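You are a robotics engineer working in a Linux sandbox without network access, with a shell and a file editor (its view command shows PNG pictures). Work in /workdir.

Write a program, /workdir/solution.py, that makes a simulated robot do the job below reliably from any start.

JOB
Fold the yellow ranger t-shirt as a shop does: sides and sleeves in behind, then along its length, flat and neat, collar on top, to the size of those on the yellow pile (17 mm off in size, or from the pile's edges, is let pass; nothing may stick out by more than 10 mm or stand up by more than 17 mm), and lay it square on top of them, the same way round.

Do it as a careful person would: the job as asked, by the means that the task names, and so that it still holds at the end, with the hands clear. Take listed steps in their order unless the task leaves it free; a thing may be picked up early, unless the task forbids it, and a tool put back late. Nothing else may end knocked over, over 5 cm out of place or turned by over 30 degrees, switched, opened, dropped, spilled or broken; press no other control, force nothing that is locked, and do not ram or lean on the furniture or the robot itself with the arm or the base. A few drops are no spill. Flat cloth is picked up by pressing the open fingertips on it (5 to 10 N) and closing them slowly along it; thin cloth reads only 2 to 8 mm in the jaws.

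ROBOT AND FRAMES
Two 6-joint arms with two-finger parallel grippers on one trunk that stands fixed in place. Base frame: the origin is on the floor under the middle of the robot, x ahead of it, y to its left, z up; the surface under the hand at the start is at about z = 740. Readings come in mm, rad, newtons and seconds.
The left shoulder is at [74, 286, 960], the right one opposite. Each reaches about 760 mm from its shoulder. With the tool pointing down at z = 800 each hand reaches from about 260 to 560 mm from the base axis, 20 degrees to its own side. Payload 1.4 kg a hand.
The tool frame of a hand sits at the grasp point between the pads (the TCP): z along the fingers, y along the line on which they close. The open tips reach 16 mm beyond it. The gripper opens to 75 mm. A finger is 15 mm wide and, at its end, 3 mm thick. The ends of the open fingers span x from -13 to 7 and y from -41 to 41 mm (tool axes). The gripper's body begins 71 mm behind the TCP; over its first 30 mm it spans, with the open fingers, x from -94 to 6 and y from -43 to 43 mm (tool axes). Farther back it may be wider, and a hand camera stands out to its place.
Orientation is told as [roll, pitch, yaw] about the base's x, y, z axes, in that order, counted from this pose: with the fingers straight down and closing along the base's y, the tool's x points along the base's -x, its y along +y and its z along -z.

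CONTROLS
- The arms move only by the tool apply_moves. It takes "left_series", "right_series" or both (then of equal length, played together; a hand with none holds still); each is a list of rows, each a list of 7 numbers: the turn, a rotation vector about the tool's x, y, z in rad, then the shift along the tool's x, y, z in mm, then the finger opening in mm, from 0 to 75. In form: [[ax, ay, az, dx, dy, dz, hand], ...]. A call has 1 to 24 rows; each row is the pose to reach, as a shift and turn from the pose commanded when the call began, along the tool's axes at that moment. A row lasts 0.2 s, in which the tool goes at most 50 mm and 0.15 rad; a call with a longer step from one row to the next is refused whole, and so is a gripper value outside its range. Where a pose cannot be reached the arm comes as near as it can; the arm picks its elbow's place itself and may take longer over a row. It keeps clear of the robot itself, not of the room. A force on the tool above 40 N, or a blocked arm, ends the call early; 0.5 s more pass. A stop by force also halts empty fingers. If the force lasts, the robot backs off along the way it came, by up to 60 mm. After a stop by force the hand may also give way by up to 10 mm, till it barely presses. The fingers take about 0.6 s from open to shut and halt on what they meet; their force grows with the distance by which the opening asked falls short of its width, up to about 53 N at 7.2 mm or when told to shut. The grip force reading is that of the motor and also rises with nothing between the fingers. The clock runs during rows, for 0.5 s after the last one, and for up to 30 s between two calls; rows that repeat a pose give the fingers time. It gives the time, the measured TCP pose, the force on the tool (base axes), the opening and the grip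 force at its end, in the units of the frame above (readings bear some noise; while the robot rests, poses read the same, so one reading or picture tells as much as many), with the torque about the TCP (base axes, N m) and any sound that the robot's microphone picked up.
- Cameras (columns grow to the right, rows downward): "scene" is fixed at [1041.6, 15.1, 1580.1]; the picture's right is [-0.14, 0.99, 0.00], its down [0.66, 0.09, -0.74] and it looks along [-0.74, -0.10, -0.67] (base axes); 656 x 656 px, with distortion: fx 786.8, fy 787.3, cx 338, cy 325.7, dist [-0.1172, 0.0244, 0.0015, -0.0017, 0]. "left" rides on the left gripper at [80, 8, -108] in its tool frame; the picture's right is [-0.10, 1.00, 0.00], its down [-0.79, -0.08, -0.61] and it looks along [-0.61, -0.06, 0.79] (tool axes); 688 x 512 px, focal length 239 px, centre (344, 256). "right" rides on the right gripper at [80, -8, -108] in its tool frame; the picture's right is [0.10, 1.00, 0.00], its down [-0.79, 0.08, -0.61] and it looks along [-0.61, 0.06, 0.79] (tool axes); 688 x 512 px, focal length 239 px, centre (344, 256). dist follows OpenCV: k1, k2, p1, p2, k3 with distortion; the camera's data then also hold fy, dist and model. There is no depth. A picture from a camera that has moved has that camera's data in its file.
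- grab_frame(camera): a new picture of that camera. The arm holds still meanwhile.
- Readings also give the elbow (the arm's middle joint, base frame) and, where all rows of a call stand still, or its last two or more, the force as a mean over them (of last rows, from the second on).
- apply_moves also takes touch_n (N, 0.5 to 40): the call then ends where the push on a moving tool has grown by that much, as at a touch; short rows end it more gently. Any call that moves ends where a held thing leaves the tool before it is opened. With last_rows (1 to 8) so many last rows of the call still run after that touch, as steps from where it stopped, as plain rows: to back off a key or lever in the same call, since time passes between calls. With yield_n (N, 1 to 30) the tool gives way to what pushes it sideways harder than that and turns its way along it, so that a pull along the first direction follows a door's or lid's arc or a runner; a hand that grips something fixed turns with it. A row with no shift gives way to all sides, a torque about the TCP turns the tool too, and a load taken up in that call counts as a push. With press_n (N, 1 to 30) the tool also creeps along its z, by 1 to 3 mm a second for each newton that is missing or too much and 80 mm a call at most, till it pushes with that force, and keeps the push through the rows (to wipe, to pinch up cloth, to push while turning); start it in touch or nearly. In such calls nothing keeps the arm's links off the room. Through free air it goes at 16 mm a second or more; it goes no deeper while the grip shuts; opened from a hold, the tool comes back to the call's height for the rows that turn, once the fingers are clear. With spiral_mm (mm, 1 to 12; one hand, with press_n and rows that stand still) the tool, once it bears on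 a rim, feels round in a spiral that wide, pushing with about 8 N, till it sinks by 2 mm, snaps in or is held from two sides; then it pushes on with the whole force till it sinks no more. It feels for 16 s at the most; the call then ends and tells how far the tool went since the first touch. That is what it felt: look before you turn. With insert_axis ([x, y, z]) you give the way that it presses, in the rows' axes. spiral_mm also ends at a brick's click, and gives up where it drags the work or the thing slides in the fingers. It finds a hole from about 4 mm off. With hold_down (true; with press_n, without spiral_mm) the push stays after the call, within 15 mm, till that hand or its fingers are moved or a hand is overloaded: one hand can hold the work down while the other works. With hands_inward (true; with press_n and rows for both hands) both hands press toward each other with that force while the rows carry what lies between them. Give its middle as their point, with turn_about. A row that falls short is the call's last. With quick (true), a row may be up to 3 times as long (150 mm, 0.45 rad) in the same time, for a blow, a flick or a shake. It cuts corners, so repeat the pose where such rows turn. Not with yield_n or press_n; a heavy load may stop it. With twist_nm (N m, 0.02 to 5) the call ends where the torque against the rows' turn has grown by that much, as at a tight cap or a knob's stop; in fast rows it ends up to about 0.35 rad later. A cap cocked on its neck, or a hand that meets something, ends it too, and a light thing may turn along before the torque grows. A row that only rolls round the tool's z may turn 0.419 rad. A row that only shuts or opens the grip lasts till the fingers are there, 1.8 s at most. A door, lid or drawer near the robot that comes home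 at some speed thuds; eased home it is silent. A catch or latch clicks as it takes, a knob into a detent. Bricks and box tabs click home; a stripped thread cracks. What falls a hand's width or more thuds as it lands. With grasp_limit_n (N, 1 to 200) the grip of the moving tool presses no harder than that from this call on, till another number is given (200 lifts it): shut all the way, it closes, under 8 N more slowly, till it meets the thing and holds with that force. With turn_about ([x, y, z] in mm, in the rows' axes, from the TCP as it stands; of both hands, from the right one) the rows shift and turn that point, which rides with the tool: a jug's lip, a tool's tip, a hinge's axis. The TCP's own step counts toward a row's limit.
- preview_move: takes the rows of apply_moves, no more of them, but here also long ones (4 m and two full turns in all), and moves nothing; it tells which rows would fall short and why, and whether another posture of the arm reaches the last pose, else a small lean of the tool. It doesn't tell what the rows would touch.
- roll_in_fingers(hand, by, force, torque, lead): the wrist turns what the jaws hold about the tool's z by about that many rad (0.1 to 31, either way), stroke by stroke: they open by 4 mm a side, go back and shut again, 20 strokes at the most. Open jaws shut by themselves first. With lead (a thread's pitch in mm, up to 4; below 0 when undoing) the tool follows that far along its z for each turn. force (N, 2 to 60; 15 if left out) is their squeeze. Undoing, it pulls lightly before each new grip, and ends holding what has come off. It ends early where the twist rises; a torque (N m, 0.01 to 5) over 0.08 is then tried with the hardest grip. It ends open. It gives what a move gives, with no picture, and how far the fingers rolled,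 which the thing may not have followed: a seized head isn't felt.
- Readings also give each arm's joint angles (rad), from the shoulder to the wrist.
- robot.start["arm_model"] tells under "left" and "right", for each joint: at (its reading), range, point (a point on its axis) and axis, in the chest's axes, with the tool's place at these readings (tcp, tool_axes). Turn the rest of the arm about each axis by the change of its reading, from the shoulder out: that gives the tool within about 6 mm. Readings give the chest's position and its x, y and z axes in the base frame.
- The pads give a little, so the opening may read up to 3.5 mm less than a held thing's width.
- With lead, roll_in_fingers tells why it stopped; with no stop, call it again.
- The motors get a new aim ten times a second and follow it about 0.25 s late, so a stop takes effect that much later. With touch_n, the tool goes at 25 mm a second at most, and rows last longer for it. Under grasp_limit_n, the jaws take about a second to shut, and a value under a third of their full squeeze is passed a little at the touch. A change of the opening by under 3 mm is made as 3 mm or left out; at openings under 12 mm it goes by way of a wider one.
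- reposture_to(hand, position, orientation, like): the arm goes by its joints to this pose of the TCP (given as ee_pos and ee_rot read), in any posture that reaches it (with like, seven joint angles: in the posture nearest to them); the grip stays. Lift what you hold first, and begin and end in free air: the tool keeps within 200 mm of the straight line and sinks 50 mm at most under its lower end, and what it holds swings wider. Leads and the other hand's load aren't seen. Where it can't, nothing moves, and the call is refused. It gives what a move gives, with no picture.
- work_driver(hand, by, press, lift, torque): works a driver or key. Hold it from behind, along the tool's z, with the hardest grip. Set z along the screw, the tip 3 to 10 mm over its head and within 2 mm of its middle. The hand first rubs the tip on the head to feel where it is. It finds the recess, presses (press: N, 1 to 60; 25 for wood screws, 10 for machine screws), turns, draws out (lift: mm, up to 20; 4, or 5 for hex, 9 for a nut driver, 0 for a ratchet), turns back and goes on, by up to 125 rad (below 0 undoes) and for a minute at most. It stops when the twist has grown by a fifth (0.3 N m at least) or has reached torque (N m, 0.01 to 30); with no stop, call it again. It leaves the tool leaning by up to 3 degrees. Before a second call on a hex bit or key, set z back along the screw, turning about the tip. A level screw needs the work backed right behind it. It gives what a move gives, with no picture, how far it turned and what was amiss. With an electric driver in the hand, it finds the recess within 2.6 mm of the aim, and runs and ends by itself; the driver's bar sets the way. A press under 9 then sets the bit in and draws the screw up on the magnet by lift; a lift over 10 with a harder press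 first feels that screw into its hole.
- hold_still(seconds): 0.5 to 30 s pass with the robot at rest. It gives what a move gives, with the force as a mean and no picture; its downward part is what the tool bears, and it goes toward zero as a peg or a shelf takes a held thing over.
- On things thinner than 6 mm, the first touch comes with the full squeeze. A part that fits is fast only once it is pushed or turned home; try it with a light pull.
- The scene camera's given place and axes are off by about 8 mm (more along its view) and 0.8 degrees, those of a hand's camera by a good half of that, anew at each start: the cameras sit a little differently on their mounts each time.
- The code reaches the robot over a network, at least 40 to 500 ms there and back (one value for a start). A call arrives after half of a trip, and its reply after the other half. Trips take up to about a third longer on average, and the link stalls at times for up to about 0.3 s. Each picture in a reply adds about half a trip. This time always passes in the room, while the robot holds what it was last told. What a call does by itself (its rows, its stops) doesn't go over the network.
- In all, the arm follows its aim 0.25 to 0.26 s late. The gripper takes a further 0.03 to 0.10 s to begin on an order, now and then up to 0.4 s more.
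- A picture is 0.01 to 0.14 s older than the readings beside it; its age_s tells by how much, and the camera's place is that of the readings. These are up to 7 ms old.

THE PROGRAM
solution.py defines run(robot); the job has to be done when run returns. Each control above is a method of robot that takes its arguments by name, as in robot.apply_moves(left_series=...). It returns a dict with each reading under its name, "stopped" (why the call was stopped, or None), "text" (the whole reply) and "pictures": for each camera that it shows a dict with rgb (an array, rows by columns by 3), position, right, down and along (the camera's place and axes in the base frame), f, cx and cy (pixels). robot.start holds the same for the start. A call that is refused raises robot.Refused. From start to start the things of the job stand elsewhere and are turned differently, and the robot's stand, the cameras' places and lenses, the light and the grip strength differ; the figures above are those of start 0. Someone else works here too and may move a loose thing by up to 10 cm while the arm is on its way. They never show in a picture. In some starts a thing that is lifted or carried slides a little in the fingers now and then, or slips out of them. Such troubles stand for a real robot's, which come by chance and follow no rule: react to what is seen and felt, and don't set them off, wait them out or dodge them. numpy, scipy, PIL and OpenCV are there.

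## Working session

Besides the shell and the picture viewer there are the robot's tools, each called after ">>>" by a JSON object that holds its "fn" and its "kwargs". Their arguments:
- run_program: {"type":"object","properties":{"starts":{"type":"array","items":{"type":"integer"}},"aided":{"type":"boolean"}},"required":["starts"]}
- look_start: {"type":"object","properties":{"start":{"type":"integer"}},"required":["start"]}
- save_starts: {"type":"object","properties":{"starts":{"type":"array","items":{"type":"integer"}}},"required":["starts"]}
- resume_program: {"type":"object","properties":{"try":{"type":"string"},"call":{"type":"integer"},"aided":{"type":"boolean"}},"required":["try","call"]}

Start 0 reads:
t: 0.0
left_ee_pos: [266.9, 52.2, 952.7]
left_ee_rot: [0.023, 0.005, -0.005]
left_wrist_force: [0.0, 0.9, -0.1]
left_torque: [0.01, -0.03, -0.01]
left_finger_gap: 75.1
left_gripper_force: 0.1
left_joint angles: [0.785, 0.33, 0.0, 1.548, 1.283, 1.583, 0.78]
left_elbow: [135.0, 225.1, 1209.9]
right_ee_pos: [312.7, -243.1, 1004.3]
right_ee_rot: [0.016, -0.018, 0.0]
right_wrist_force: [-0.1, -0.2, 0.5]
right_torque: [-0.01, -0.02, 0.02]
right_finger_gap: 75.1
right_gripper_force: 0.1
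right_joint angles: [0.183, 0.099, 0.0, 1.623, 1.4, 1.559, 0.183]
right_elbow: [105.1, -292.1, 1223.0]
chest position: [-0.1, -0.0, 960.1]
chest axes: [[1.0, -0.0004, 0.0], [0.0004, 1.0, 0.0], [0.0, 0.0, 1.0]]
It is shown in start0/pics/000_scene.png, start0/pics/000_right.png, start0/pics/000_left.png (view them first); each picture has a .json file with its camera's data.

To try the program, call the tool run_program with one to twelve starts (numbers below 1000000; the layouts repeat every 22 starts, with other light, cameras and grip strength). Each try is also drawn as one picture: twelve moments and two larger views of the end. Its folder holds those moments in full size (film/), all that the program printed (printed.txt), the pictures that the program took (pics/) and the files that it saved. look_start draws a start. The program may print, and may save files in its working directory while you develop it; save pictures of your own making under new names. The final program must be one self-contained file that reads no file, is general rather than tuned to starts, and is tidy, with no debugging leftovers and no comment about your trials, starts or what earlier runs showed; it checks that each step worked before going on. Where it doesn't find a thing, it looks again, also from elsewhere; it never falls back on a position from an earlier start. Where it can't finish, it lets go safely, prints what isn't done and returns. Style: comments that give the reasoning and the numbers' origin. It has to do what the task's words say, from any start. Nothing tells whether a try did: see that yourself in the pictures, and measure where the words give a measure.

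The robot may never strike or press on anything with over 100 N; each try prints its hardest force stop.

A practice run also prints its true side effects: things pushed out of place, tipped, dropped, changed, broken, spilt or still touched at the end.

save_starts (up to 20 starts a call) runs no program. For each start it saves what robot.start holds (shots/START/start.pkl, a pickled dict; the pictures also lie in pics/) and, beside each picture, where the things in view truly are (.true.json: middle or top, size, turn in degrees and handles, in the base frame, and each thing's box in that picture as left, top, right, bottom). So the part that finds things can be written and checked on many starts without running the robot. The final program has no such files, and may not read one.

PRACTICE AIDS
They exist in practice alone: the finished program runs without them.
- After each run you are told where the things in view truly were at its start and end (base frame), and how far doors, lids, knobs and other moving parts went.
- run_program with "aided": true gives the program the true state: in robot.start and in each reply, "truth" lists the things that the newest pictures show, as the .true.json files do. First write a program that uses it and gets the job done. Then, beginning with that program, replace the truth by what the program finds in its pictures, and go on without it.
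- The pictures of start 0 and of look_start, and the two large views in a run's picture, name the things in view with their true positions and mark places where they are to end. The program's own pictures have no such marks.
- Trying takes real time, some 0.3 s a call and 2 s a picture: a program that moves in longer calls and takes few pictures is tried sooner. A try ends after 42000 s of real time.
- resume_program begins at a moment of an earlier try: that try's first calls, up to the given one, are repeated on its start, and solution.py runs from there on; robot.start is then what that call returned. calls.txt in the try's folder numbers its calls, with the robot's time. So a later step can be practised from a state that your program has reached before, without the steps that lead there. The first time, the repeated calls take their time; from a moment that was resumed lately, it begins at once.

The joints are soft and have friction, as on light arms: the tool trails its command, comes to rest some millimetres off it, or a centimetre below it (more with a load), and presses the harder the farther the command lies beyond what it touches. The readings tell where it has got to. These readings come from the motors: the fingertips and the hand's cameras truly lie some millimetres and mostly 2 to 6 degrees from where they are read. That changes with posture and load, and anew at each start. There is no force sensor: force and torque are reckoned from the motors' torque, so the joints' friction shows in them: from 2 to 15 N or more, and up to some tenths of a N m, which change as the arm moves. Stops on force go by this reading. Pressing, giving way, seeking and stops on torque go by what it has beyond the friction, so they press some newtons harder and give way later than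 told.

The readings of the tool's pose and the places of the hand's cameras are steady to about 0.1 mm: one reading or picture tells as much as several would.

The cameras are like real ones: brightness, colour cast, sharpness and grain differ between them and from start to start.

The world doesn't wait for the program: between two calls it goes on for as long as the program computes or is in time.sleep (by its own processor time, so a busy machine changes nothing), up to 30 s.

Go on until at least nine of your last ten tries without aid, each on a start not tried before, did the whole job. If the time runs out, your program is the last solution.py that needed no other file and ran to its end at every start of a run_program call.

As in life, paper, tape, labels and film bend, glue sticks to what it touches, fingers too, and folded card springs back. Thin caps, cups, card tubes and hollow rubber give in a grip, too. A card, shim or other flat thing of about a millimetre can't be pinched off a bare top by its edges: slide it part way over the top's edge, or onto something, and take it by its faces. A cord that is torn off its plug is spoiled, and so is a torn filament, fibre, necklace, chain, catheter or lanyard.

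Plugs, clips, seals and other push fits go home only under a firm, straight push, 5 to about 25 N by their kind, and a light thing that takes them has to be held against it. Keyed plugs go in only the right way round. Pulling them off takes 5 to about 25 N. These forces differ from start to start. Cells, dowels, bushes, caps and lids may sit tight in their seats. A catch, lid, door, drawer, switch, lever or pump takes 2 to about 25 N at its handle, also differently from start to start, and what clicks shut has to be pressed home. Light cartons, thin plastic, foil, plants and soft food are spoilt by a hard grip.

```bash
cd /workdir; ls -laR . | head -50; cat start0/pics/*.json; nproc; free -g; python3 -c "import sys, numpy, scipy, cv2, PIL; print(sys.version, numpy.__version__, scipy.__version__, cv2.__version__, PIL.__version__)"; pip list 2>/dev/null
```

```text
.:
total 16
drwxr-xr-x  4 agent agent 4096 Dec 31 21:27 .
drwxr-xr-x 22 root  root  4096 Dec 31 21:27 ..
drwxr-xr-x  2 agent agent 4096 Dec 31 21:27 pics
drwxr-xr-x  3 agent agent 4096 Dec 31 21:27 start0

./pics:
total 8
drwxr-xr-x 2 agent agent 4096 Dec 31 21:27 .
drwxr-xr-x 4 agent agent 4096 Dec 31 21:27 ..

./start0:
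total 12
drwxr-xr-x 3 agent agent 4096 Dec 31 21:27 .
drwxr-xr-x 4 agent agent 4096 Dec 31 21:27 ..
drwxr-xr-x 2 agent agent 4096 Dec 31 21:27 pics

./start0/pics:
total 1540
drwxr-xr-x 2 agent agent   4096 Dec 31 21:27 .
drwxr-xr-x 3 agent agent   4096 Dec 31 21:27 ..
-rw-r--r-- 1 agent agent    196 Jan  1  1970 000_left.json
-rw-r--r-- 1 agent agent 446561 Jan  1  1970 000_left.png
-rw-r--r-- 1 agent agent    197 Jan  1  1970 000_right.json
-rw-r--r-- 1 agent agent 455797 Jan  1  1970 000_right.png
-rw-r--r-- 1 agent agent    274 Jan  1  1970 000_scene.json
-rw-r--r-- 1 agent agent 646807 Jan  1  1970 000_scene.png
{"position": [187.0, 58.1, 1062.1], "right": [0.1032, 0.9944, 0.0225], "down": [0.7892, -0.0956, 0.6067], "along": [0.6055, -0.0448, -0.7947], "f": 239.0, "cx": 344.0, "cy": 256.0, "age_s": 0.041}{"position": [230.9, -252.6, 1110.0], "right": [-0.0985, 0.9951, 0.0137], "down": [0.7757, 0.0682, 0.6274], "along": [0.6233, 0.0726, -0.7786], "f": 239.0, "cx": 344.0, "cy": 256.0, "age_s": 0.029}{"position": [1041.6, 15.1, 1580.1], "right": [-0.1358, 0.9907, 0.0], "down": [0.6626, 0.0908, -0.7434], "along": [-0.7365, -0.101, -0.6688], "f": 786.8, "cx": 338.0, "cy": 325.7, "fy": 787.3, "dist": [-0.1172, 0.0244, 0.0015, -0.0017, 0], "model": "radial", "age_s": 0.095}2
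               total        used        free      shared  buff/cache   available
Mem:               3           0           3           0           0           3
Swap:              0           0           0
3.13.15 (main, Aug  5 2026, 12:25:43) [GCC 15.3.0] 2.3.5 1.16.1 4.12.0 12.3.0
```

View /workdir/start0/pics/000_scene.png

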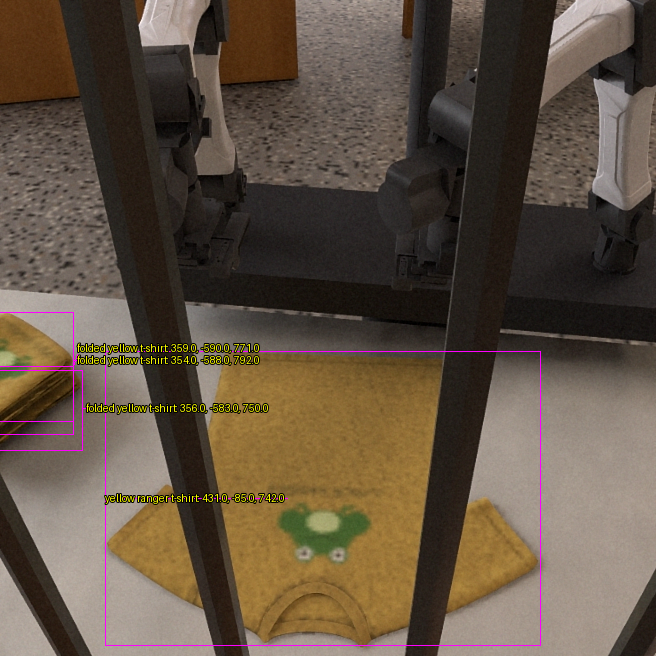

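View /workdir/start0/pics/000_right.png

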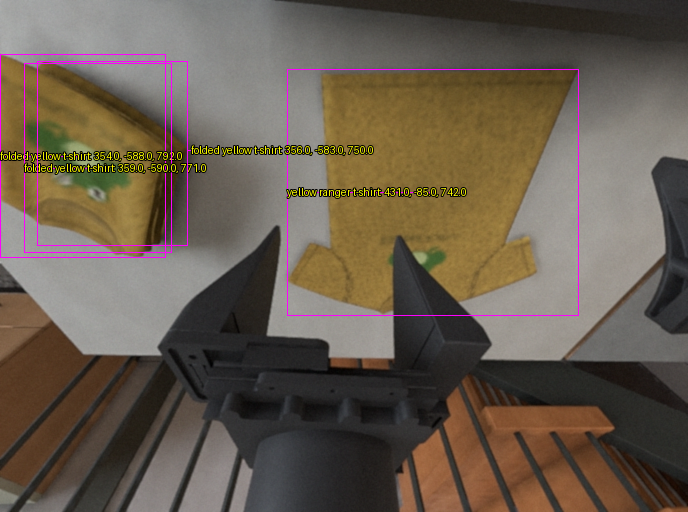

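View /workdir/start0/pics/000_left.png

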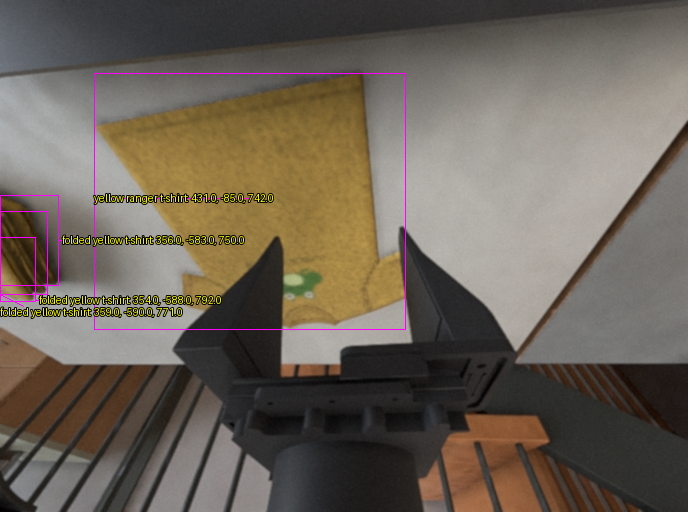

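>>> {"fn": "save_starts", "kwargs": {"starts": [0,1,2,3,4,5,6,7,8,9,10,11,12,13,14,15,16,17,18,19]}}

```text
shots/0: start.pkl, pics/000_scene.true.json, pics/000_right.true.json, pics/000_left.true.json
shots/1: start.pkl, pics/000_scene.true.json, pics/000_right.true.json, pics/000_left.true.json
shots/2: start.pkl, pics/000_scene.true.json, pics/000_right.true.json, pics/000_left.true.json
shots/3: start.pkl, pics/000_scene.true.json, pics/000_right.true.json, pics/000_left.true.json
shots/4: start.pkl, pics/000_scene.true.json, pics/000_right.true.json, pics/000_left.true.json
shots/5: start.pkl, pics/000_scene.true.json, pics/000_right.true.json, pics/000_left.true.json
shots/6: start.pkl, pics/000_scene.true.json, pics/000_right.true.json, pics/000_left.true.json
shots/7: start.pkl, pics/000_scene.true.json, pics/000_right.true.json, pics/000_left.true.json
shots/8: start.pkl, pics/000_scene.true.json, pics/000_right.true.json, pics/000_left.true.json
shots/9: start.pkl, pics/000_scene.true.json, pics/000_right.true.json, pics/000_left.true.json
shots/10: start.pkl, pics/000_scene.true.json, pics/000_right.true.json, pics/000_left.true.json
shots/11: start.pkl, pics/000_scene.true.json, pics/000_right.true.json, pics/000_left.true.json
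shots/12: start.pkl, pics/000_scene.true.json, pics/000_right.true.json, pics/000_left.true.json
shots/13: start.pkl, pics/000_scene.true.json, pics/000_right.true.json, pics/000_left.true.json
shots/14: start.pkl, pics/000_scene.true.json, pics/000_right.true.json, pics/000_left.true.json
shots/15: start.pkl, pics/000_scene.true.json, pics/000_right.true.json, pics/000_left.true.json
shots/16: start.pkl, pics/000_scene.true.json, pics/000_right.true.json, pics/000_left.true.json
shots/17: start.pkl, pics/000_scene.true.json, pics/000_right.true.json, pics/000_left.true.json
shots/18: start.pkl, pics/000_scene.true.json, pics/000_right.true.json, pics/000_left.true.json
shots/19: start.pkl, pics/000_scene.true.json, pics/000_right.true.json, pics/000_left.true.json
```

>>> {"fn": "look_start", "kwargs": {"start": 1}}

```text
t: 0.0
left_ee_pos: [270.3, 53.2, 953.3]
left_ee_rot: [-0.005, -0.018, -0.007]
left_wrist_force: [0.6, 0.8, 0.0]
left_torque: [0.05, -0.01, 0.02]
left_finger_gap: 75.1
left_gripper_force: 0.0
left_joint angles: [0.775, 0.305, 0.0, 1.576, 1.244, 1.58, 0.77]
left_elbow: [130.9, 231.0, 1211.8]
right_ee_pos: [349.2, -183.0, 952.9]
right_ee_rot: [0.014, -0.004, 0.001]
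right_wrist_force: [0.2, -0.5, -0.1]
right_torque: [0.01, -0.01, 0.0]
right_finger_gap: 75.1
right_gripper_force: 0.0
right_joint angles: [0.333, 0.307, 0.0, 1.576, 1.251, 1.559, 0.332]
right_elbow: [154.3, -266.9, 1212.0]
chest position: [-0.1, 0.2, 960.0]
chest axes: [[1.0, -0.0004, 0.0], [0.0004, 1.0, 0.0], [0.0, 0.0, 1.0]]
pictures: runs/002_start1/pics/000_scene.png, runs/002_start1/pics/000_right.png, runs/002_start1/pics/000_left.png
```

>>> {"fn": "save_starts", "kwargs": {"starts": [20,21,22,23,24,25,26,27,28,29,30,31,32,33,34,35,36,37,38,39]}}

```text
shots/20: start.pkl, pics/000_scene.true.json, pics/000_right.true.json, pics/000_left.true.json
shots/21: start.pkl, pics/000_scene.true.json, pics/000_right.true.json, pics/000_left.true.json
shots/22: start.pkl, pics/000_scene.true.json, pics/000_right.true.json, pics/000_left.true.json
shots/23: start.pkl, pics/000_scene.true.json, pics/000_right.true.json, pics/000_left.true.json
shots/24: start.pkl, pics/000_scene.true.json, pics/000_right.true.json, pics/000_left.true.json
shots/25: start.pkl, pics/000_scene.true.json, pics/000_right.true.json, pics/000_left.true.json
shots/26: start.pkl, pics/000_scene.true.json, pics/000_right.true.json, pics/000_left.true.json
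shots/27: start.pkl, pics/000_scene.true.json, pics/000_right.true.json, pics/000_left.true.json
shots/28: start.pkl, pics/000_scene.true.json, pics/000_right.true.json, pics/000_left.true.json
shots/29: start.pkl, pics/000_scene.true.json, pics/000_right.true.json, pics/000_left.true.json
shots/30: start.pkl, pics/000_scene.true.json, pics/000_right.true.json, pics/000_left.true.json
shots/31: start.pkl, pics/000_scene.true.json, pics/000_right.true.json, pics/000_left.true.json
shots/32: start.pkl, pics/000_scene.true.json, pics/000_right.true.json, pics/000_left.true.json
shots/33: start.pkl, pics/000_scene.true.json, pics/000_right.true.json, pics/000_left.true.json
shots/34: start.pkl, pics/000_scene.true.json, pics/000_right.true.json, pics/000_left.true.json
shots/35: start.pkl, pics/000_scene.true.json, pics/000_right.true.json, pics/000_left.true.json
shots/36: start.pkl, pics/000_scene.true.json, pics/000_right.true.json, pics/000_left.true.json
shots/37: start.pkl, pics/000_scene.true.json, pics/000_right.true.json, pics/000_left.true.json
shots/38: start.pkl, pics/000_scene.true.json, pics/000_right.true.json, pics/000_left.true.json
shots/39: start.pkl, pics/000_scene.true.json, pics/000_right.true.json, pics/000_left.true.json
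```

```bash
cd /workdir; cat shots/0/pics/000_scene.true.json; echo; python3 -c "
import pickle, pprint
d=pickle.load(open('shots/0/start.pkl','rb'))
for k,v in d.items():
    if k=='pictures':
        for c,p in v.items(): print(c,{a:(b if a!='rgb' else b.shape) for a,b in p.items()})
    else: print(k, v)
"
mkdir -p dev; python3 -c "
import cv2,numpy as np
for cam in ['scene','left','right']:
    ims=[cv2.resize(cv2.imread(f'shots/{i}/pics/000_{cam}.png'),(330,330 if cam=='scene' else 246),interpolation=cv2.INTER_AREA) for i in range(20)]
    for i,im in enumerate(ims): cv2.putText(im,str(i),(5,20),0,0.7,(0,0,255),2)
    cv2.imwrite(f'dev/all_{cam}.png',np.vstack([np.hstack(ims[r*5:r*5+5]) for r in range(4)]))
"
```

```text
{"time_s": 0.0, "things": [{"name": "yellow ranger t-shirt", "centre": [431.0, -85.0, 742.0], "corners": [[214.0, -270.0, 742.0], [566.0, -327.0, 743.0], [524.0, 176.0, 743.0], [186.0, 62.0, 742.0]], "top_z": 749.0, "own_corners": [[186.0, 62.0, 742.0], [214.0, -270.0, 742.0], [566.0, -327.0, 743.0], [524.0, 176.0, 743.0]], "lies_open": 1.0, "neck": [633.0, -68.0, 742.0], "box": [105, 351, 540, 645]}, {"name": "folded yellow t-shirt", "centre": [354.0, -588.0, 792.0], "size": [189.0, 229.0, 21.0], "yaw": -120.0, "tilt": 0, "foot_top_z": [782.0, 802.0], "box": [-7, 312, 73, 421]}, {"name": "folded yellow t-shirt", "centre": [359.0, -590.0, 771.0], "size": [189.0, 229.0, 21.0], "yaw": -119.0, "tilt": 0, "foot_top_z": [758.0, 783.0], "box": [-7, 366, 73, 434]}, {"name": "folded yellow t-shirt", "centre": [356.0, -583.0, 750.0], "size": [189.0, 229.0, 21.0], "yaw": -122.0, "tilt": 0, "foot_top_z": [738.0, 762.0], "box": [-7, 370, 82, 450]}]}
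stopped None
text t: 0.0
left_ee_pos: [266.9, 52.2, 952.7]
left_ee_rot: [0.023, 0.005, -0.005]
left_wrist_force: [0.0, 0.9, -0.1]
left_torque: [0.01, -0.03, -0.01]
left_finger_gap: 75.1
left_gripper_force: 0.1
left_joint angles: [0.785, 0.33, 0.0, 1.548, 1.283, 1.583, 0.78]
left_elbow: [135.0, 225.1, 1209.9]
right_ee_pos: [312.7, -243.1, 1004.3]
right_ee_rot: [0.016, -0.018, 0.0]
right_wrist_force: [-0.1, -0.2, 0.5]
right_torque: [-0.01, -0.02, 0.02]
right_finger_gap: 75.1
right_gripper_force: 0.1
right_joint angles: [0.183, 0.099, 0.0, 1.623, 1.4, 1.559, 0.183]
right_elbow: [105.1, -292.1, 1223.0]
chest position: [-0.1, -0.0, 960.1]
chest axes: [[1.0, -0.0004, 0.0], [0.0004, 1.0, 0.0], [0.0, 0.0, 1.0]]
t 0.0
left_ee_pos [266.9, 52.2, 952.7]
left_ee_rot [0.023, 0.005, -0.005]
left_wrist_force [0.0, 0.9, -0.1]
left_torque [0.01, -0.03, -0.01]
left_finger_gap 75.1
left_gripper_force 0.1
left_joint angles [0.785, 0.33, 0.0, 1.548, 1.283, 1.583, 0.78]
left_elbow [135.0, 225.1, 1209.9]
right_ee_pos [312.7, -243.1, 1004.3]
right_ee_rot [0.016, -0.018, 0.0]
right_wrist_force [-0.1, -0.2, 0.5]
right_torque [-0.01, -0.02, 0.02]
right_finger_gap 75.1
right_gripper_force 0.1
right_joint angles [0.183, 0.099, 0.0, 1.623, 1.4, 1.559, 0.183]
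right_elbow [105.1, -292.1, 1223.0]
chest position [-0.1, -0.0, 960.1]
chest axes [[1.0, -0.0004, 0.0], [0.0004, 1.0, 0.0], [0.0, 0.0, 1.0]]
scene {'position': array([1041.6,   15.1, 1580.1]), 'right': array([-0.1358,  0.9907,  0.    ]), 'down': array([ 0.6626,  0.0908, -0.7434]), 'along': array([-0.7365, -0.101 , -0.6688]), 'f': 786.8, 'cx': 338.0, 'cy': 325.7, 'fy': 787.3, 'dist': array([-0.1172,  0.0244,  0.0015, -0.0017,  0.    ]), 'model': 'radial', 'age_s': 0.095, 'rgb': (656, 656, 3)}
right {'position': array([ 230.9, -252.6, 1110. ]), 'right': array([-0.0985,  0.9951,  0.0137]), 'down': array([0.7757, 0.0682, 0.6274]), 'along': array([ 0.6233,  0.0726, -0.7786]), 'f': 239.0, 'cx': 344.0, 'cy': 256.0, 'age_s': 0.029, 'rgb': (512, 688, 3)}
left {'position': array([ 187. ,   58.1, 1062.1]), 'right': array([0.1032, 0.9944, 0.0225]), 'down': array([ 0.7892, -0.0956,  0.6067]), 'along': array([ 0.6055, -0.0448, -0.7947]), 'f': 239.0, 'cx': 344.0, 'cy': 256.0, 'age_s': 0.041, 'rgb': (512, 688, 3)}
arm_model {'left': {'at': [0.7854, 0.32987, 0.0, 1.54846, 1.28247, 1.58336, 0.77999], 'range': [[-2.58309, 3.01942], [-1.53589, 2.05949], [0.0, 0.0], [0.03491, 3.05433], [-1.53589, 1.53589], [0.03491, 3.10669], [-2.05949, 2.05949]], 'point': [[60.0, 300.0, -40.9], [74.1, 285.8, 0.0], [74.1, 285.8, 0.0], [134.6, 225.4, 249.8], [312.5, 47.4, 232.8], [339.5, 20.5, 158.0], [311.4, 49.2, 123.5]], 'axis': [[0.0, 0.0, -1.0], [0.7072, 0.707, 0.0], [0.0, 0.0, 0.0], [0.7072, 0.707, 0.0], [0.7072, 0.707, 0.0], [0.7069, -0.707, -0.0192], [0.0047, -0.0224, 0.9997]], 'slides': [False, False, False, False, False, False, False], 'tcp': [266.8, 52.4, -7.2], 'tool_axes': [[-1.0, 0.0055, 0.0049], [0.0056, 0.9997, 0.0224], [-0.0047, 0.0224, -0.9997]]}, 'right': {'at': [0.18361, 0.09948, 0.0, 1.62246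, 1.39958, 1.5591, 0.18256], 'range': [[-2.58309, 3.01942], [-1.53589, 2.05949], [0.0, 0.0], [0.03491, 3.05433], [-1.53589, 1.53589], [0.03491, 3.10669], [-2.05949, 2.05949]], 'point': [[60.0, -300.0, -40.9], [79.7, -296.3, 0.0], [79.7, -296.3, 0.0], [105.5, -291.5, 262.7], [352.5, -245.6, 285.1], [392.8, -238.2, 211.9], [354.5, -244.9, 175.8]], 'axis': [[0.0, 0.0, 1.0], [-0.1826, 0.9832, 0.0], [0.0, 0.0, 0.0], [-0.1826, 0.9832, 0.0], [-0.1826, 0.9832, 0.0], [-0.983, -0.1826, -0.02], [0.0175, 0.0151, -0.9997]], 'slides': [False, False, False, False, False, False, False], 'tcp': [312.8, -242.9, 44.1], 'tool_axes': [[-0.9998, -0.0011, -0.0175], [-0.0014, 0.9999, 0.0151], [0.0175, 0.0151, -0.9997]]}}
```

View /workdir/dev/all_scene.png

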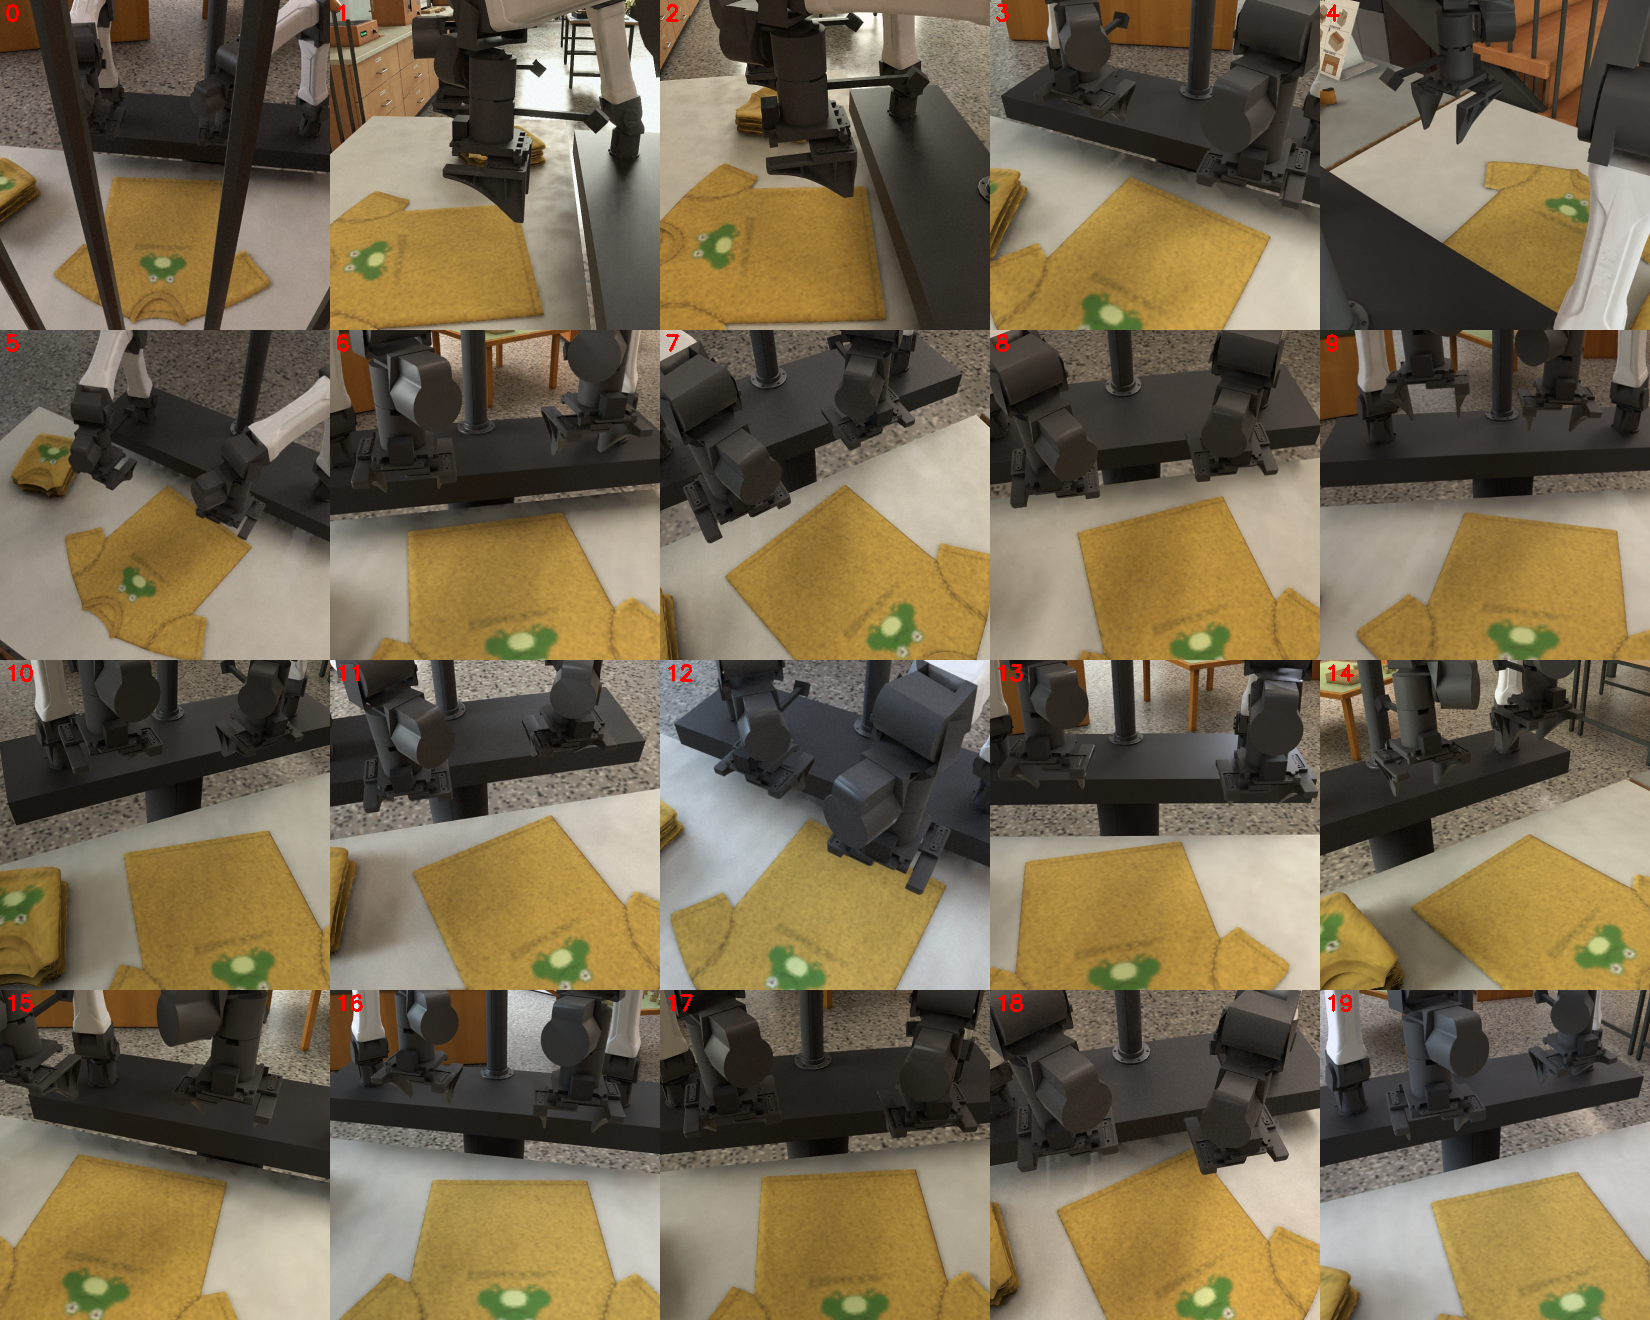

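View /workdir/dev/all_right.png

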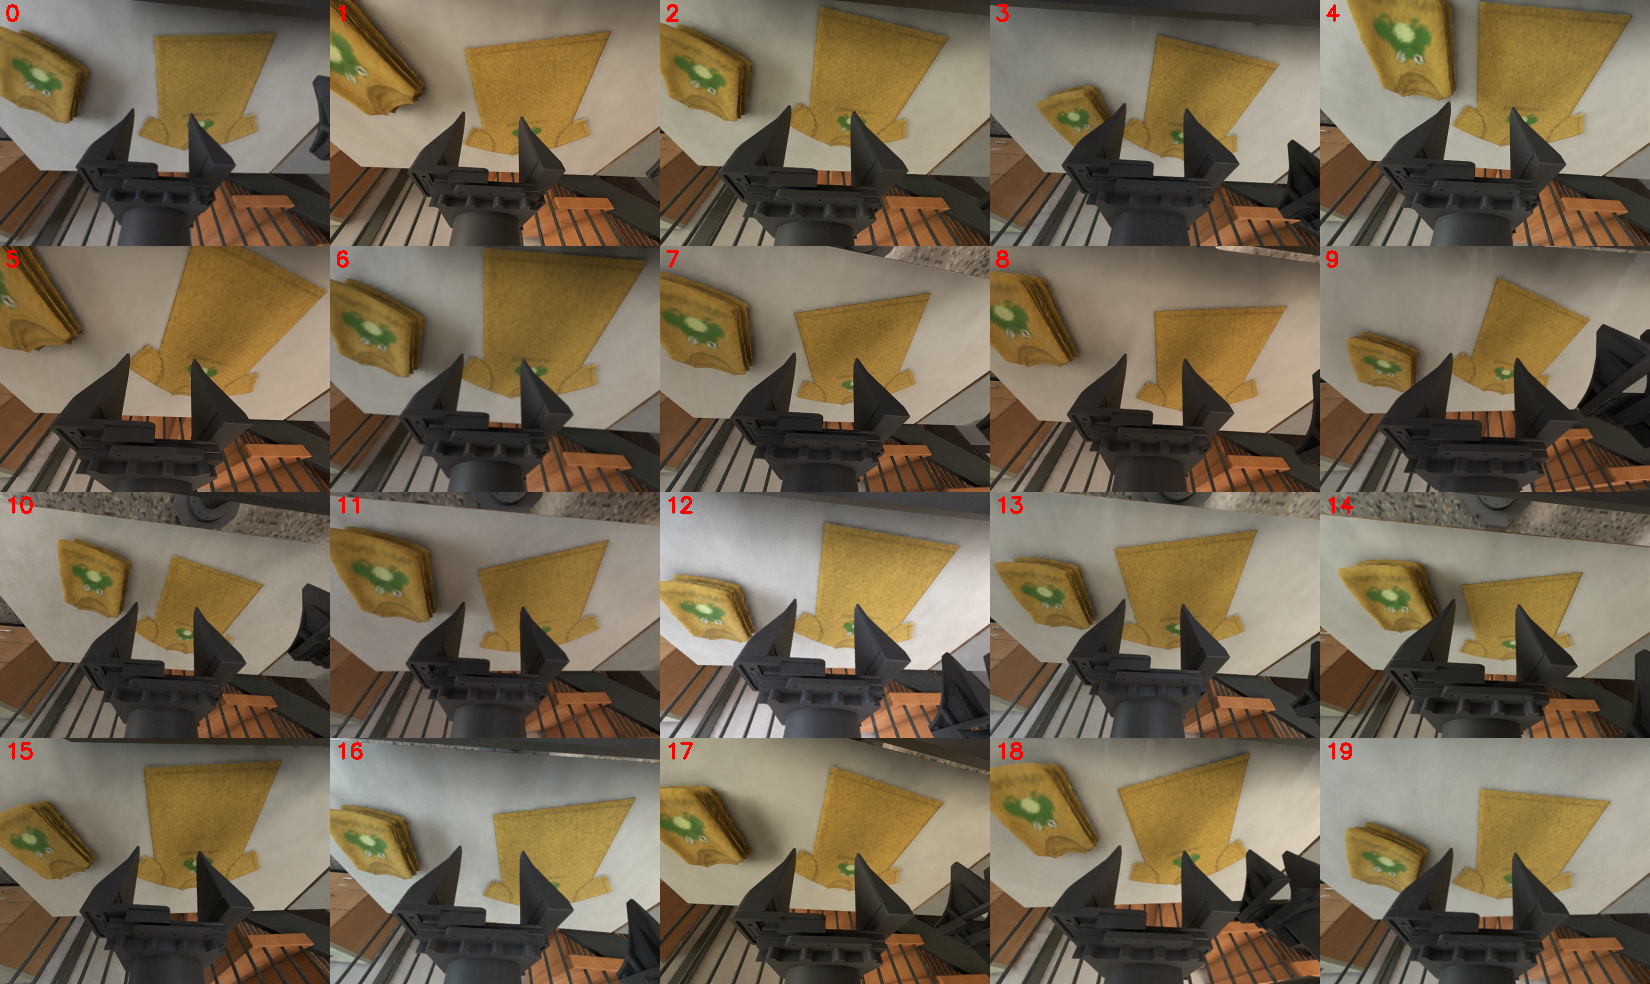

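```bash
cd /workdir; cat > dev/tab.py <<'E'
import json,glob,pickle,numpy as np
for i in range(40):
    T={}
    for c in ['scene','left','right']:
        for t in json.load(open(f'shots/{i}/pics/000_{c}.true.json'))['things']:
            T[(t['name'],tuple(t.get('centre',[])))]=t
    s=[t for k,t in T.items() if 'ranger' in k[0]][0]
    p=sorted([t for k,t in T.items() if 'folded' in k[0]],key=lambda t:-t['centre'][2])
    oc=np.array(s['own_corners'])[:,:2]; hem=(oc[0]+oc[1])/2; n=np.array(s['neck'][:2])
    d=n-hem
    print(i,'hem',hem,'w %.0f'%np.linalg.norm(oc[0]-oc[1]),'len %.0f'%np.linalg.norm(d),'ang %.0f'%np.degrees(np.arctan2(d[1],d[0])),'span %.0f'%np.linalg.norm(oc[2]-oc[3]),'z',s['centre'][2],'| pile',len(p),p[0]['centre'],p[0]['size'],p[0]['yaw'],p[0]['foot_top_z'],[k[0] for k in T if 'shirt' not in k[0]])
E
python3 dev/tab.py; python3 -c "
import pickle
for i in range(0,40,3):
    d=pickle.load(open(f'shots/{i}/start.pkl','rb'))
    print(i,d['chest position'],d['left_ee_pos'],d['right_ee_pos'],d['pictures']['right']['f'],d['pictures']['right']['rgb'].shape,d['pictures']['left']['f'],d['pictures']['scene']['position'],d['pictures']['scene']['f'],d['pictures']['scene']['rgb'].shape, d['pictures']['right'].get('dist'), d['arm_model']['left']['point'][0])
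"
```

```text
0 hem [ 200. -104.] w 333 len 434 ang 5 span 505 z 742.0 | pile 3 [354.0, -588.0, 792.0] [189.0, 229.0, 21.0] -120.0 [782.0, 802.0] []
1 hem [267.5 -91. ] w 333 len 435 ang 12 span 504 z 742.0 | pile 3 [363.0, -487.0, 792.0] [189.0, 229.0, 21.0] -61.0 [782.0, 802.0] []
2 hem [181.5 -16. ] w 334 len 435 ang -6 span 504 z 742.0 | pile 3 [347.0, -488.0, 792.0] [189.0, 229.0, 21.0] -115.0 [782.0, 802.0] []
3 hem [211.5  91. ] w 333 len 434 ang -8 span 503 z 742.0 | pile 3 [442.0, -307.0, 793.0] [189.0, 229.0, 21.0] -72.0 [781.0, 805.0] []
4 hem [189.5 -96.5] w 333 len 435 ang 1 span 505 z 742.0 | pile 3 [298.0, -412.0, 792.0] [189.0, 229.0, 21.0] -92.0 [782.0, 802.0] []
5 hem [223.5  20. ] w 333 len 434 ang -12 span 505 z 742.0 | pile 3 [331.0, -508.0, 792.0] [189.0, 229.0, 21.0] -75.0 [782.0, 802.0] []
6 hem [175.   -5.5] w 333 len 434 ang 2 span 505 z 742.0 | pile 3 [380.0, -442.0, 792.0] [189.0, 229.0, 21.0] -113.0 [782.0, 802.0] []
7 hem [ 295. -111.] w 333 len 434 ang 15 span 505 z 742.0 | pile 3 [412.0, -484.0, 792.0] [189.0, 229.0, 21.0] -102.0 [782.0, 802.0] []
8 hem [262.5  21.5] w 334 len 434 ang 7 span 505 z 742.0 | pile 3 [352.0, -470.0, 792.0] [189.0, 229.0, 21.0] -85.0 [782.0, 802.0] []
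0 [-0.1, -0.0, 960.1] [266.9, 52.2, 952.7] [312.7, -243.1, 1004.3] 239.0 (512, 688, 3) 239.0 [1041.6   15.1 1580.1] 786.8 (656, 656, 3) None [60.0, 300.0, -40.9]
3 [0.1, -0.1, 960.1] [333.0, 212.2, 952.7] [269.6, -57.7, 976.5] 239.0 (512, 688, 3) 239.0 [ 776.7  260.3 1330.3] 779.1 (656, 656, 3) None [60.0, 300.0, -40.9]
6 [0.0, 0.1, 960.1] [301.0, 130.8, 983.6] [308.5, -128.1, 953.4] 239.0 (512, 688, 3) 239.0 [ 813.   -91.1 1274. ] 786.8 (656, 656, 3) None [60.0, 300.0, -40.9]
9 [-0.1, 0.0, 959.9] [268.1, 49.3, 975.2] [291.2, -162.6, 1016.4] 239.0 (512, 688, 3) 239.0 [ 900.5 -117.6 1270.2] 778.0 (656, 656, 3) None [60.0, 300.0, -40.9]
12 [0.1, -0.1, 960.1] [336.8, 200.5, 972.9] [272.3, -39.4, 952.2] 239.0 (512, 688, 3) 239.0 [ 659.8  263.  1433.7] 778.1 (656, 656, 3) None [60.0, 300.0, -40.9]
15 [-0.2, 0.1, 960.0] [274.0, 24.4, 979.5] [294.0, -263.0, 982.4] 239.0 (512, 688, 3) 239.0 [ 764.6   80.8 1313.9] 786.8 (656, 656, 3) None [60.0, 300.0, -40.9]
18 [-0.0, 0.1, 959.9] [325.4, 86.8, 952.8] [299.5, -145.4, 996.0] 239.0 (512, 688, 3) 239.0 [ 686.5 -103.6 1451. ] 780.5 (656, 656, 3) None [60.0, 300.0, -40.9]
21 [0.1, 0.1, 960.1] [329.3, 216.8, 993.6] [270.0, -56.8, 953.0] 239.0 (512, 688, 3) 239.0 [ 654.1 -274.5 1345.3] 786.8 (656, 656, 3) None [60.0, 300.0, -40.9]
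24 [0.2, 0.1, 960.1] [317.9, 101.0, 953.9] [307.8, -247.0, 1014.2] 239.0 (512, 688, 3) 239.0 [ 845.6 -337.3 1706.1] 786.8 (656, 656, 3) None [60.0, 300.0, -40.9]
27 [-0.1, 0.1, 960.0] [313.5, 111.9, 953.3] [353.6, -176.6, 953.3] 239.0 (512, 688, 3) 239.0 [ -42.4 -308.7 1438.5] 786.8 (656, 656, 3) None [60.0, 300.0, -40.9]
30 [0.0, 0.1, 959.9] [302.6, 140.1, 990.8] [316.4, -105.5, 953.6] 239.0 (512, 688, 3) 239.0 [ 888.4  -64.5 1289.5] 776.9 (656, 656, 3) None [60.0, 300.0, -40.9]
33 [0.1, -0.0, 960.0] [377.2, 226.2, 953.2] [312.3, -113.8, 953.1] 239.0 (512, 688, 3) 239.0 [ 925.   168.3 1261.1] 774.0 (656, 656, 3) None [60.0, 300.0, -40.9]
36 [0.0, 0.1, 960.0] [290.8, 164.6, 982.4] [264.6, -65.3, 991.3] 239.0 (512, 688, 3) 239.0 [ 890.7   10.8 1354.1] 773.1 (656, 656, 3) None [60.0, 300.0, -40.9]
39 [0.2, -0.0, 960.0] [358.6, 167.0, 953.1] [309.0, -125.1, 952.6] 239.0 (512, 688, 3) 239.0 [ 792.   181.4 1341.5] 786.8 (656, 656, 3) None [60.0, 300.0, -40.9]Traceback (most recent call last):
  File "/workdir/dev/tab.py", line 11, in <module>
    print(i,'hem',hem,'w %.0f'%np.linalg.norm(oc[0]-oc[1]),'len %.0f'%np.linalg.norm(d),'ang %.0f'%np.degrees(np.arctan2(d[1],d[0])),'span %.0f'%np.linalg.norm(oc[2]-oc[3]),'z',s['centre'][2],'| pile',len(p),p[0]['centre'],p[0]['size'],p[0]['yaw'],p[0]['foot_top_z'],[k[0] for k in T if 'shirt' not in k[0]])
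                                                                                                                                                                                                                ~^^^
IndexError: list index out of range
```

```bash
cd /workdir; sed -i "s/^    oc=np/    if not p: p=[{'centre':0,'size':0,'yaw':0,'foot_top_z':0}]\n    oc=np/" dev/tab.py; python3 dev/tab.py; python3 -c "
import cv2,numpy as np
for cam in ['right','left']:
    ims=[cv2.resize(cv2.imread(f'shots/{i}/pics/000_{cam}.png'),(330,330 if cam=='scene' else 246),interpolation=cv2.INTER_AREA) for i in range(20,40)]
    for i,im in enumerate(ims): cv2.putText(im,str(i+20),(5,20),0,0.7,(0,0,255),2)
    cv2.imwrite(f'dev/all2_{cam}.png',np.vstack([np.hstack(ims[r*5:r*5+5]) for r in range(4)]))
"
```

```text
0 hem [ 200. -104.] w 333 len 434 ang 5 span 505 z 742.0 | pile 3 [354.0, -588.0, 792.0] [189.0, 229.0, 21.0] -120.0 [782.0, 802.0] []
1 hem [267.5 -91. ] w 333 len 435 ang 12 span 504 z 742.0 | pile 3 [363.0, -487.0, 792.0] [189.0, 229.0, 21.0] -61.0 [782.0, 802.0] []
2 hem [181.5 -16. ] w 334 len 435 ang -6 span 504 z 742.0 | pile 3 [347.0, -488.0, 792.0] [189.0, 229.0, 21.0] -115.0 [782.0, 802.0] []
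3 hem [211.5  91. ] w 333 len 434 ang -8 span 503 z 742.0 | pile 3 [442.0, -307.0, 793.0] [189.0, 229.0, 21.0] -72.0 [781.0, 805.0] []
4 hem [189.5 -96.5] w 333 len 435 ang 1 span 505 z 742.0 | pile 3 [298.0, -412.0, 792.0] [189.0, 229.0, 21.0] -92.0 [782.0, 802.0] []
5 hem [223.5  20. ] w 333 len 434 ang -12 span 505 z 742.0 | pile 3 [331.0, -508.0, 792.0] [189.0, 229.0, 21.0] -75.0 [782.0, 802.0] []
6 hem [175.   -5.5] w 333 len 434 ang 2 span 505 z 742.0 | pile 3 [380.0, -442.0, 792.0] [189.0, 229.0, 21.0] -113.0 [782.0, 802.0] []
7 hem [ 295. -111.] w 333 len 434 ang 15 span 505 z 742.0 | pile 3 [412.0, -484.0, 792.0] [189.0, 229.0, 21.0] -102.0 [782.0, 802.0] []
8 hem [262.5  21.5] w 334 len 434 ang 7 span 505 z 742.0 | pile 3 [352.0, -470.0, 792.0] [189.0, 229.0, 21.0] -85.0 [782.0, 802.0] []
9 hem [267.  45.] w 334 len 434 ang -17 span 504 z 742.0 | pile 1 0 0 0 0 []
10 hem [311.5 -70. ] w 333 len 434 ang -10 span 505 z 742.0 | pile 3 [392.0, -473.0, 792.0] [189.0, 229.0, 21.0] -105.0 [782.0, 802.0] []
11 hem [289.  31.] w 332 len 434 ang 16 span 505 z 742.0 | pile 3 [376.0, -345.0, 792.0] [189.0, 229.0, 21.0] -101.0 [782.0, 802.0] []
12 hem [198. 123.] w 332 len 435 ang -3 span 505 z 742.0 | pile 3 [441.0, -367.0, 792.0] [189.0, 229.0, 21.0] -95.0 [782.0, 802.0] []
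13 hem [269.  -31.5] w 333 len 434 ang 11 span 505 z 742.0 | pile 3 [450.0, -385.0, 792.0] [189.0, 229.0, 21.0] -91.0 [782.0, 802.0] []
14 hem [310.   49.5] w 333 len 434 ang 11 span 504 z 742.0 | pile 3 [400.0, -286.0, 792.0] [189.0, 229.0, 21.0] -84.0 [782.0, 802.0] []
15 hem [ 186.5 -146.5] w 333 len 435 ang 3 span 506 z 742.0 | pile 3 [389.0, -618.0, 792.0] [189.0, 229.0, 21.0] -71.0 [782.0, 802.0] []
16 hem [251.5  86. ] w 334 len 435 ang 10 span 504 z 742.0 | pile 3 [401.0, -419.0, 792.0] [189.0, 229.0, 21.0] -96.0 [782.0, 802.0] []
17 hem [222.  24.] w 333 len 434 ang -4 span 505 z 742.0 | pile 3 [420.0, -480.0, 792.0] [189.0, 229.0, 21.0] -77.0 [782.0, 802.0] []
18 hem [219.5 -58. ] w 333 len 435 ang 16 span 505 z 742.0 | pile 3 [343.0, -402.0, 792.0] [189.0, 229.0, 21.0] -79.0 [782.0, 802.0] []
19 hem [310. -32.] w 333 len 435 ang -5 span 505 z 742.0 | pile 3 [500.0, -491.0, 792.0] [189.0, 229.0, 21.0] -122.0 [782.0, 802.0] []
20 hem [ 283.  -216.5] w 333 len 435 ang 26 span 504 z 742.0 | pile 3 [494.0, -552.0, 792.0] [189.0, 229.0, 21.0] -103.0 [782.0, 802.0] []
21 hem [183.  62.] w 332 len 435 ang 3 span 505 z 742.0 | pile 3 [362.0, -335.0, 792.0] [189.0, 229.0, 21.0] -99.0 [782.0, 802.0] []
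22 hem [ 200. -104.] w 333 len 434 ang 5 span 505 z 742.0 | pile 3 [354.0, -588.0, 792.0] [189.0, 229.0, 21.0] -120.0 [782.0, 802.0] []
23 hem [267.5 -91. ] w 333 len 435 ang 12 span 504 z 742.0 | pile 3 [363.0, -487.0, 792.0] [189.0, 229.0, 21.0] -61.0 [782.0, 802.0] []
24 hem [181.5 -16. ] w 334 len 435 ang -6 span 504 z 742.0 | pile 3 [347.0, -488.0, 792.0] [189.0, 229.0, 21.0] -115.0 [782.0, 802.0] []
25 hem [211.5  91. ] w 333 len 434 ang -8 span 503 z 742.0 | pile 3 [442.0, -307.0, 793.0] [189.0, 229.0, 21.0] -72.0 [781.0, 805.0] []
26 hem [189.5 -96.5] w 333 len 435 ang 1 span 505 z 742.0 | pile 3 [298.0, -412.0, 792.0] [189.0, 229.0, 21.0] -92.0 [782.0, 802.0] []
27 hem [223.5  20. ] w 333 len 434 ang -12 span 505 z 742.0 | pile 3 [331.0, -508.0, 792.0] [189.0, 229.0, 21.0] -75.0 [782.0, 802.0] []
28 hem [175.   -5.5] w 333 len 434 ang 2 span 505 z 742.0 | pile 3 [380.0, -442.0, 792.0] [189.0, 229.0, 21.0] -113.0 [782.0, 802.0] []
29 hem [ 295. -111.] w 333 len 434 ang 15 span 505 z 742.0 | pile 3 [412.0, -484.0, 792.0] [189.0, 229.0, 21.0] -102.0 [782.0, 802.0] []
30 hem [262.5  21.5] w 334 len 434 ang 7 span 505 z 742.0 | pile 3 [352.0, -470.0, 792.0] [189.0, 229.0, 21.0] -85.0 [782.0, 802.0] []
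31 hem [267.  45.] w 334 len 434 ang -17 span 504 z 742.0 | pile 1 0 0 0 0 []
32 hem [311.5 -70. ] w 333 len 434 ang -10 span 505 z 742.0 | pile 3 [392.0, -473.0, 792.0] [189.0, 229.0, 21.0] -105.0 [782.0, 802.0] []
33 hem [289.  31.] w 332 len 434 ang 16 span 504 z 742.0 | pile 3 [376.0, -346.0, 792.0] [189.0, 229.0, 21.0] -101.0 [782.0, 802.0] []
34 hem [198. 123.] w 332 len 435 ang -3 span 505 z 742.0 | pile 3 [441.0, -367.0, 792.0] [189.0, 229.0, 21.0] -95.0 [782.0, 802.0] []
35 hem [269.  -31.5] w 333 len 434 ang 11 span 505 z 742.0 | pile 3 [450.0, -385.0, 792.0] [189.0, 229.0, 21.0] -91.0 [782.0, 802.0] []
36 hem [310.   49.5] w 333 len 434 ang 11 span 505 z 742.0 | pile 3 [400.0, -286.0, 792.0] [189.0, 229.0, 21.0] -84.0 [782.0, 802.0] []
37 hem [ 186.5 -146.5] w 333 len 435 ang 3 span 505 z 742.0 | pile 1 [389.0, -618.0, 792.0] [189.0, 229.0, 21.0] -71.0 [782.0, 802.0] []
38 hem [251.5  86. ] w 334 len 434 ang 10 span 504 z 742.0 | pile 3 [401.0, -419.0, 792.0] [189.0, 229.0, 21.0] -96.0 [782.0, 802.0] []
39 hem [222.  24.] w 333 len 434 ang -4 span 505 z 742.0 | pile 3 [420.0, -480.0, 792.0] [189.0, 229.0, 21.0] -77.0 [782.0, 802.0] []
```

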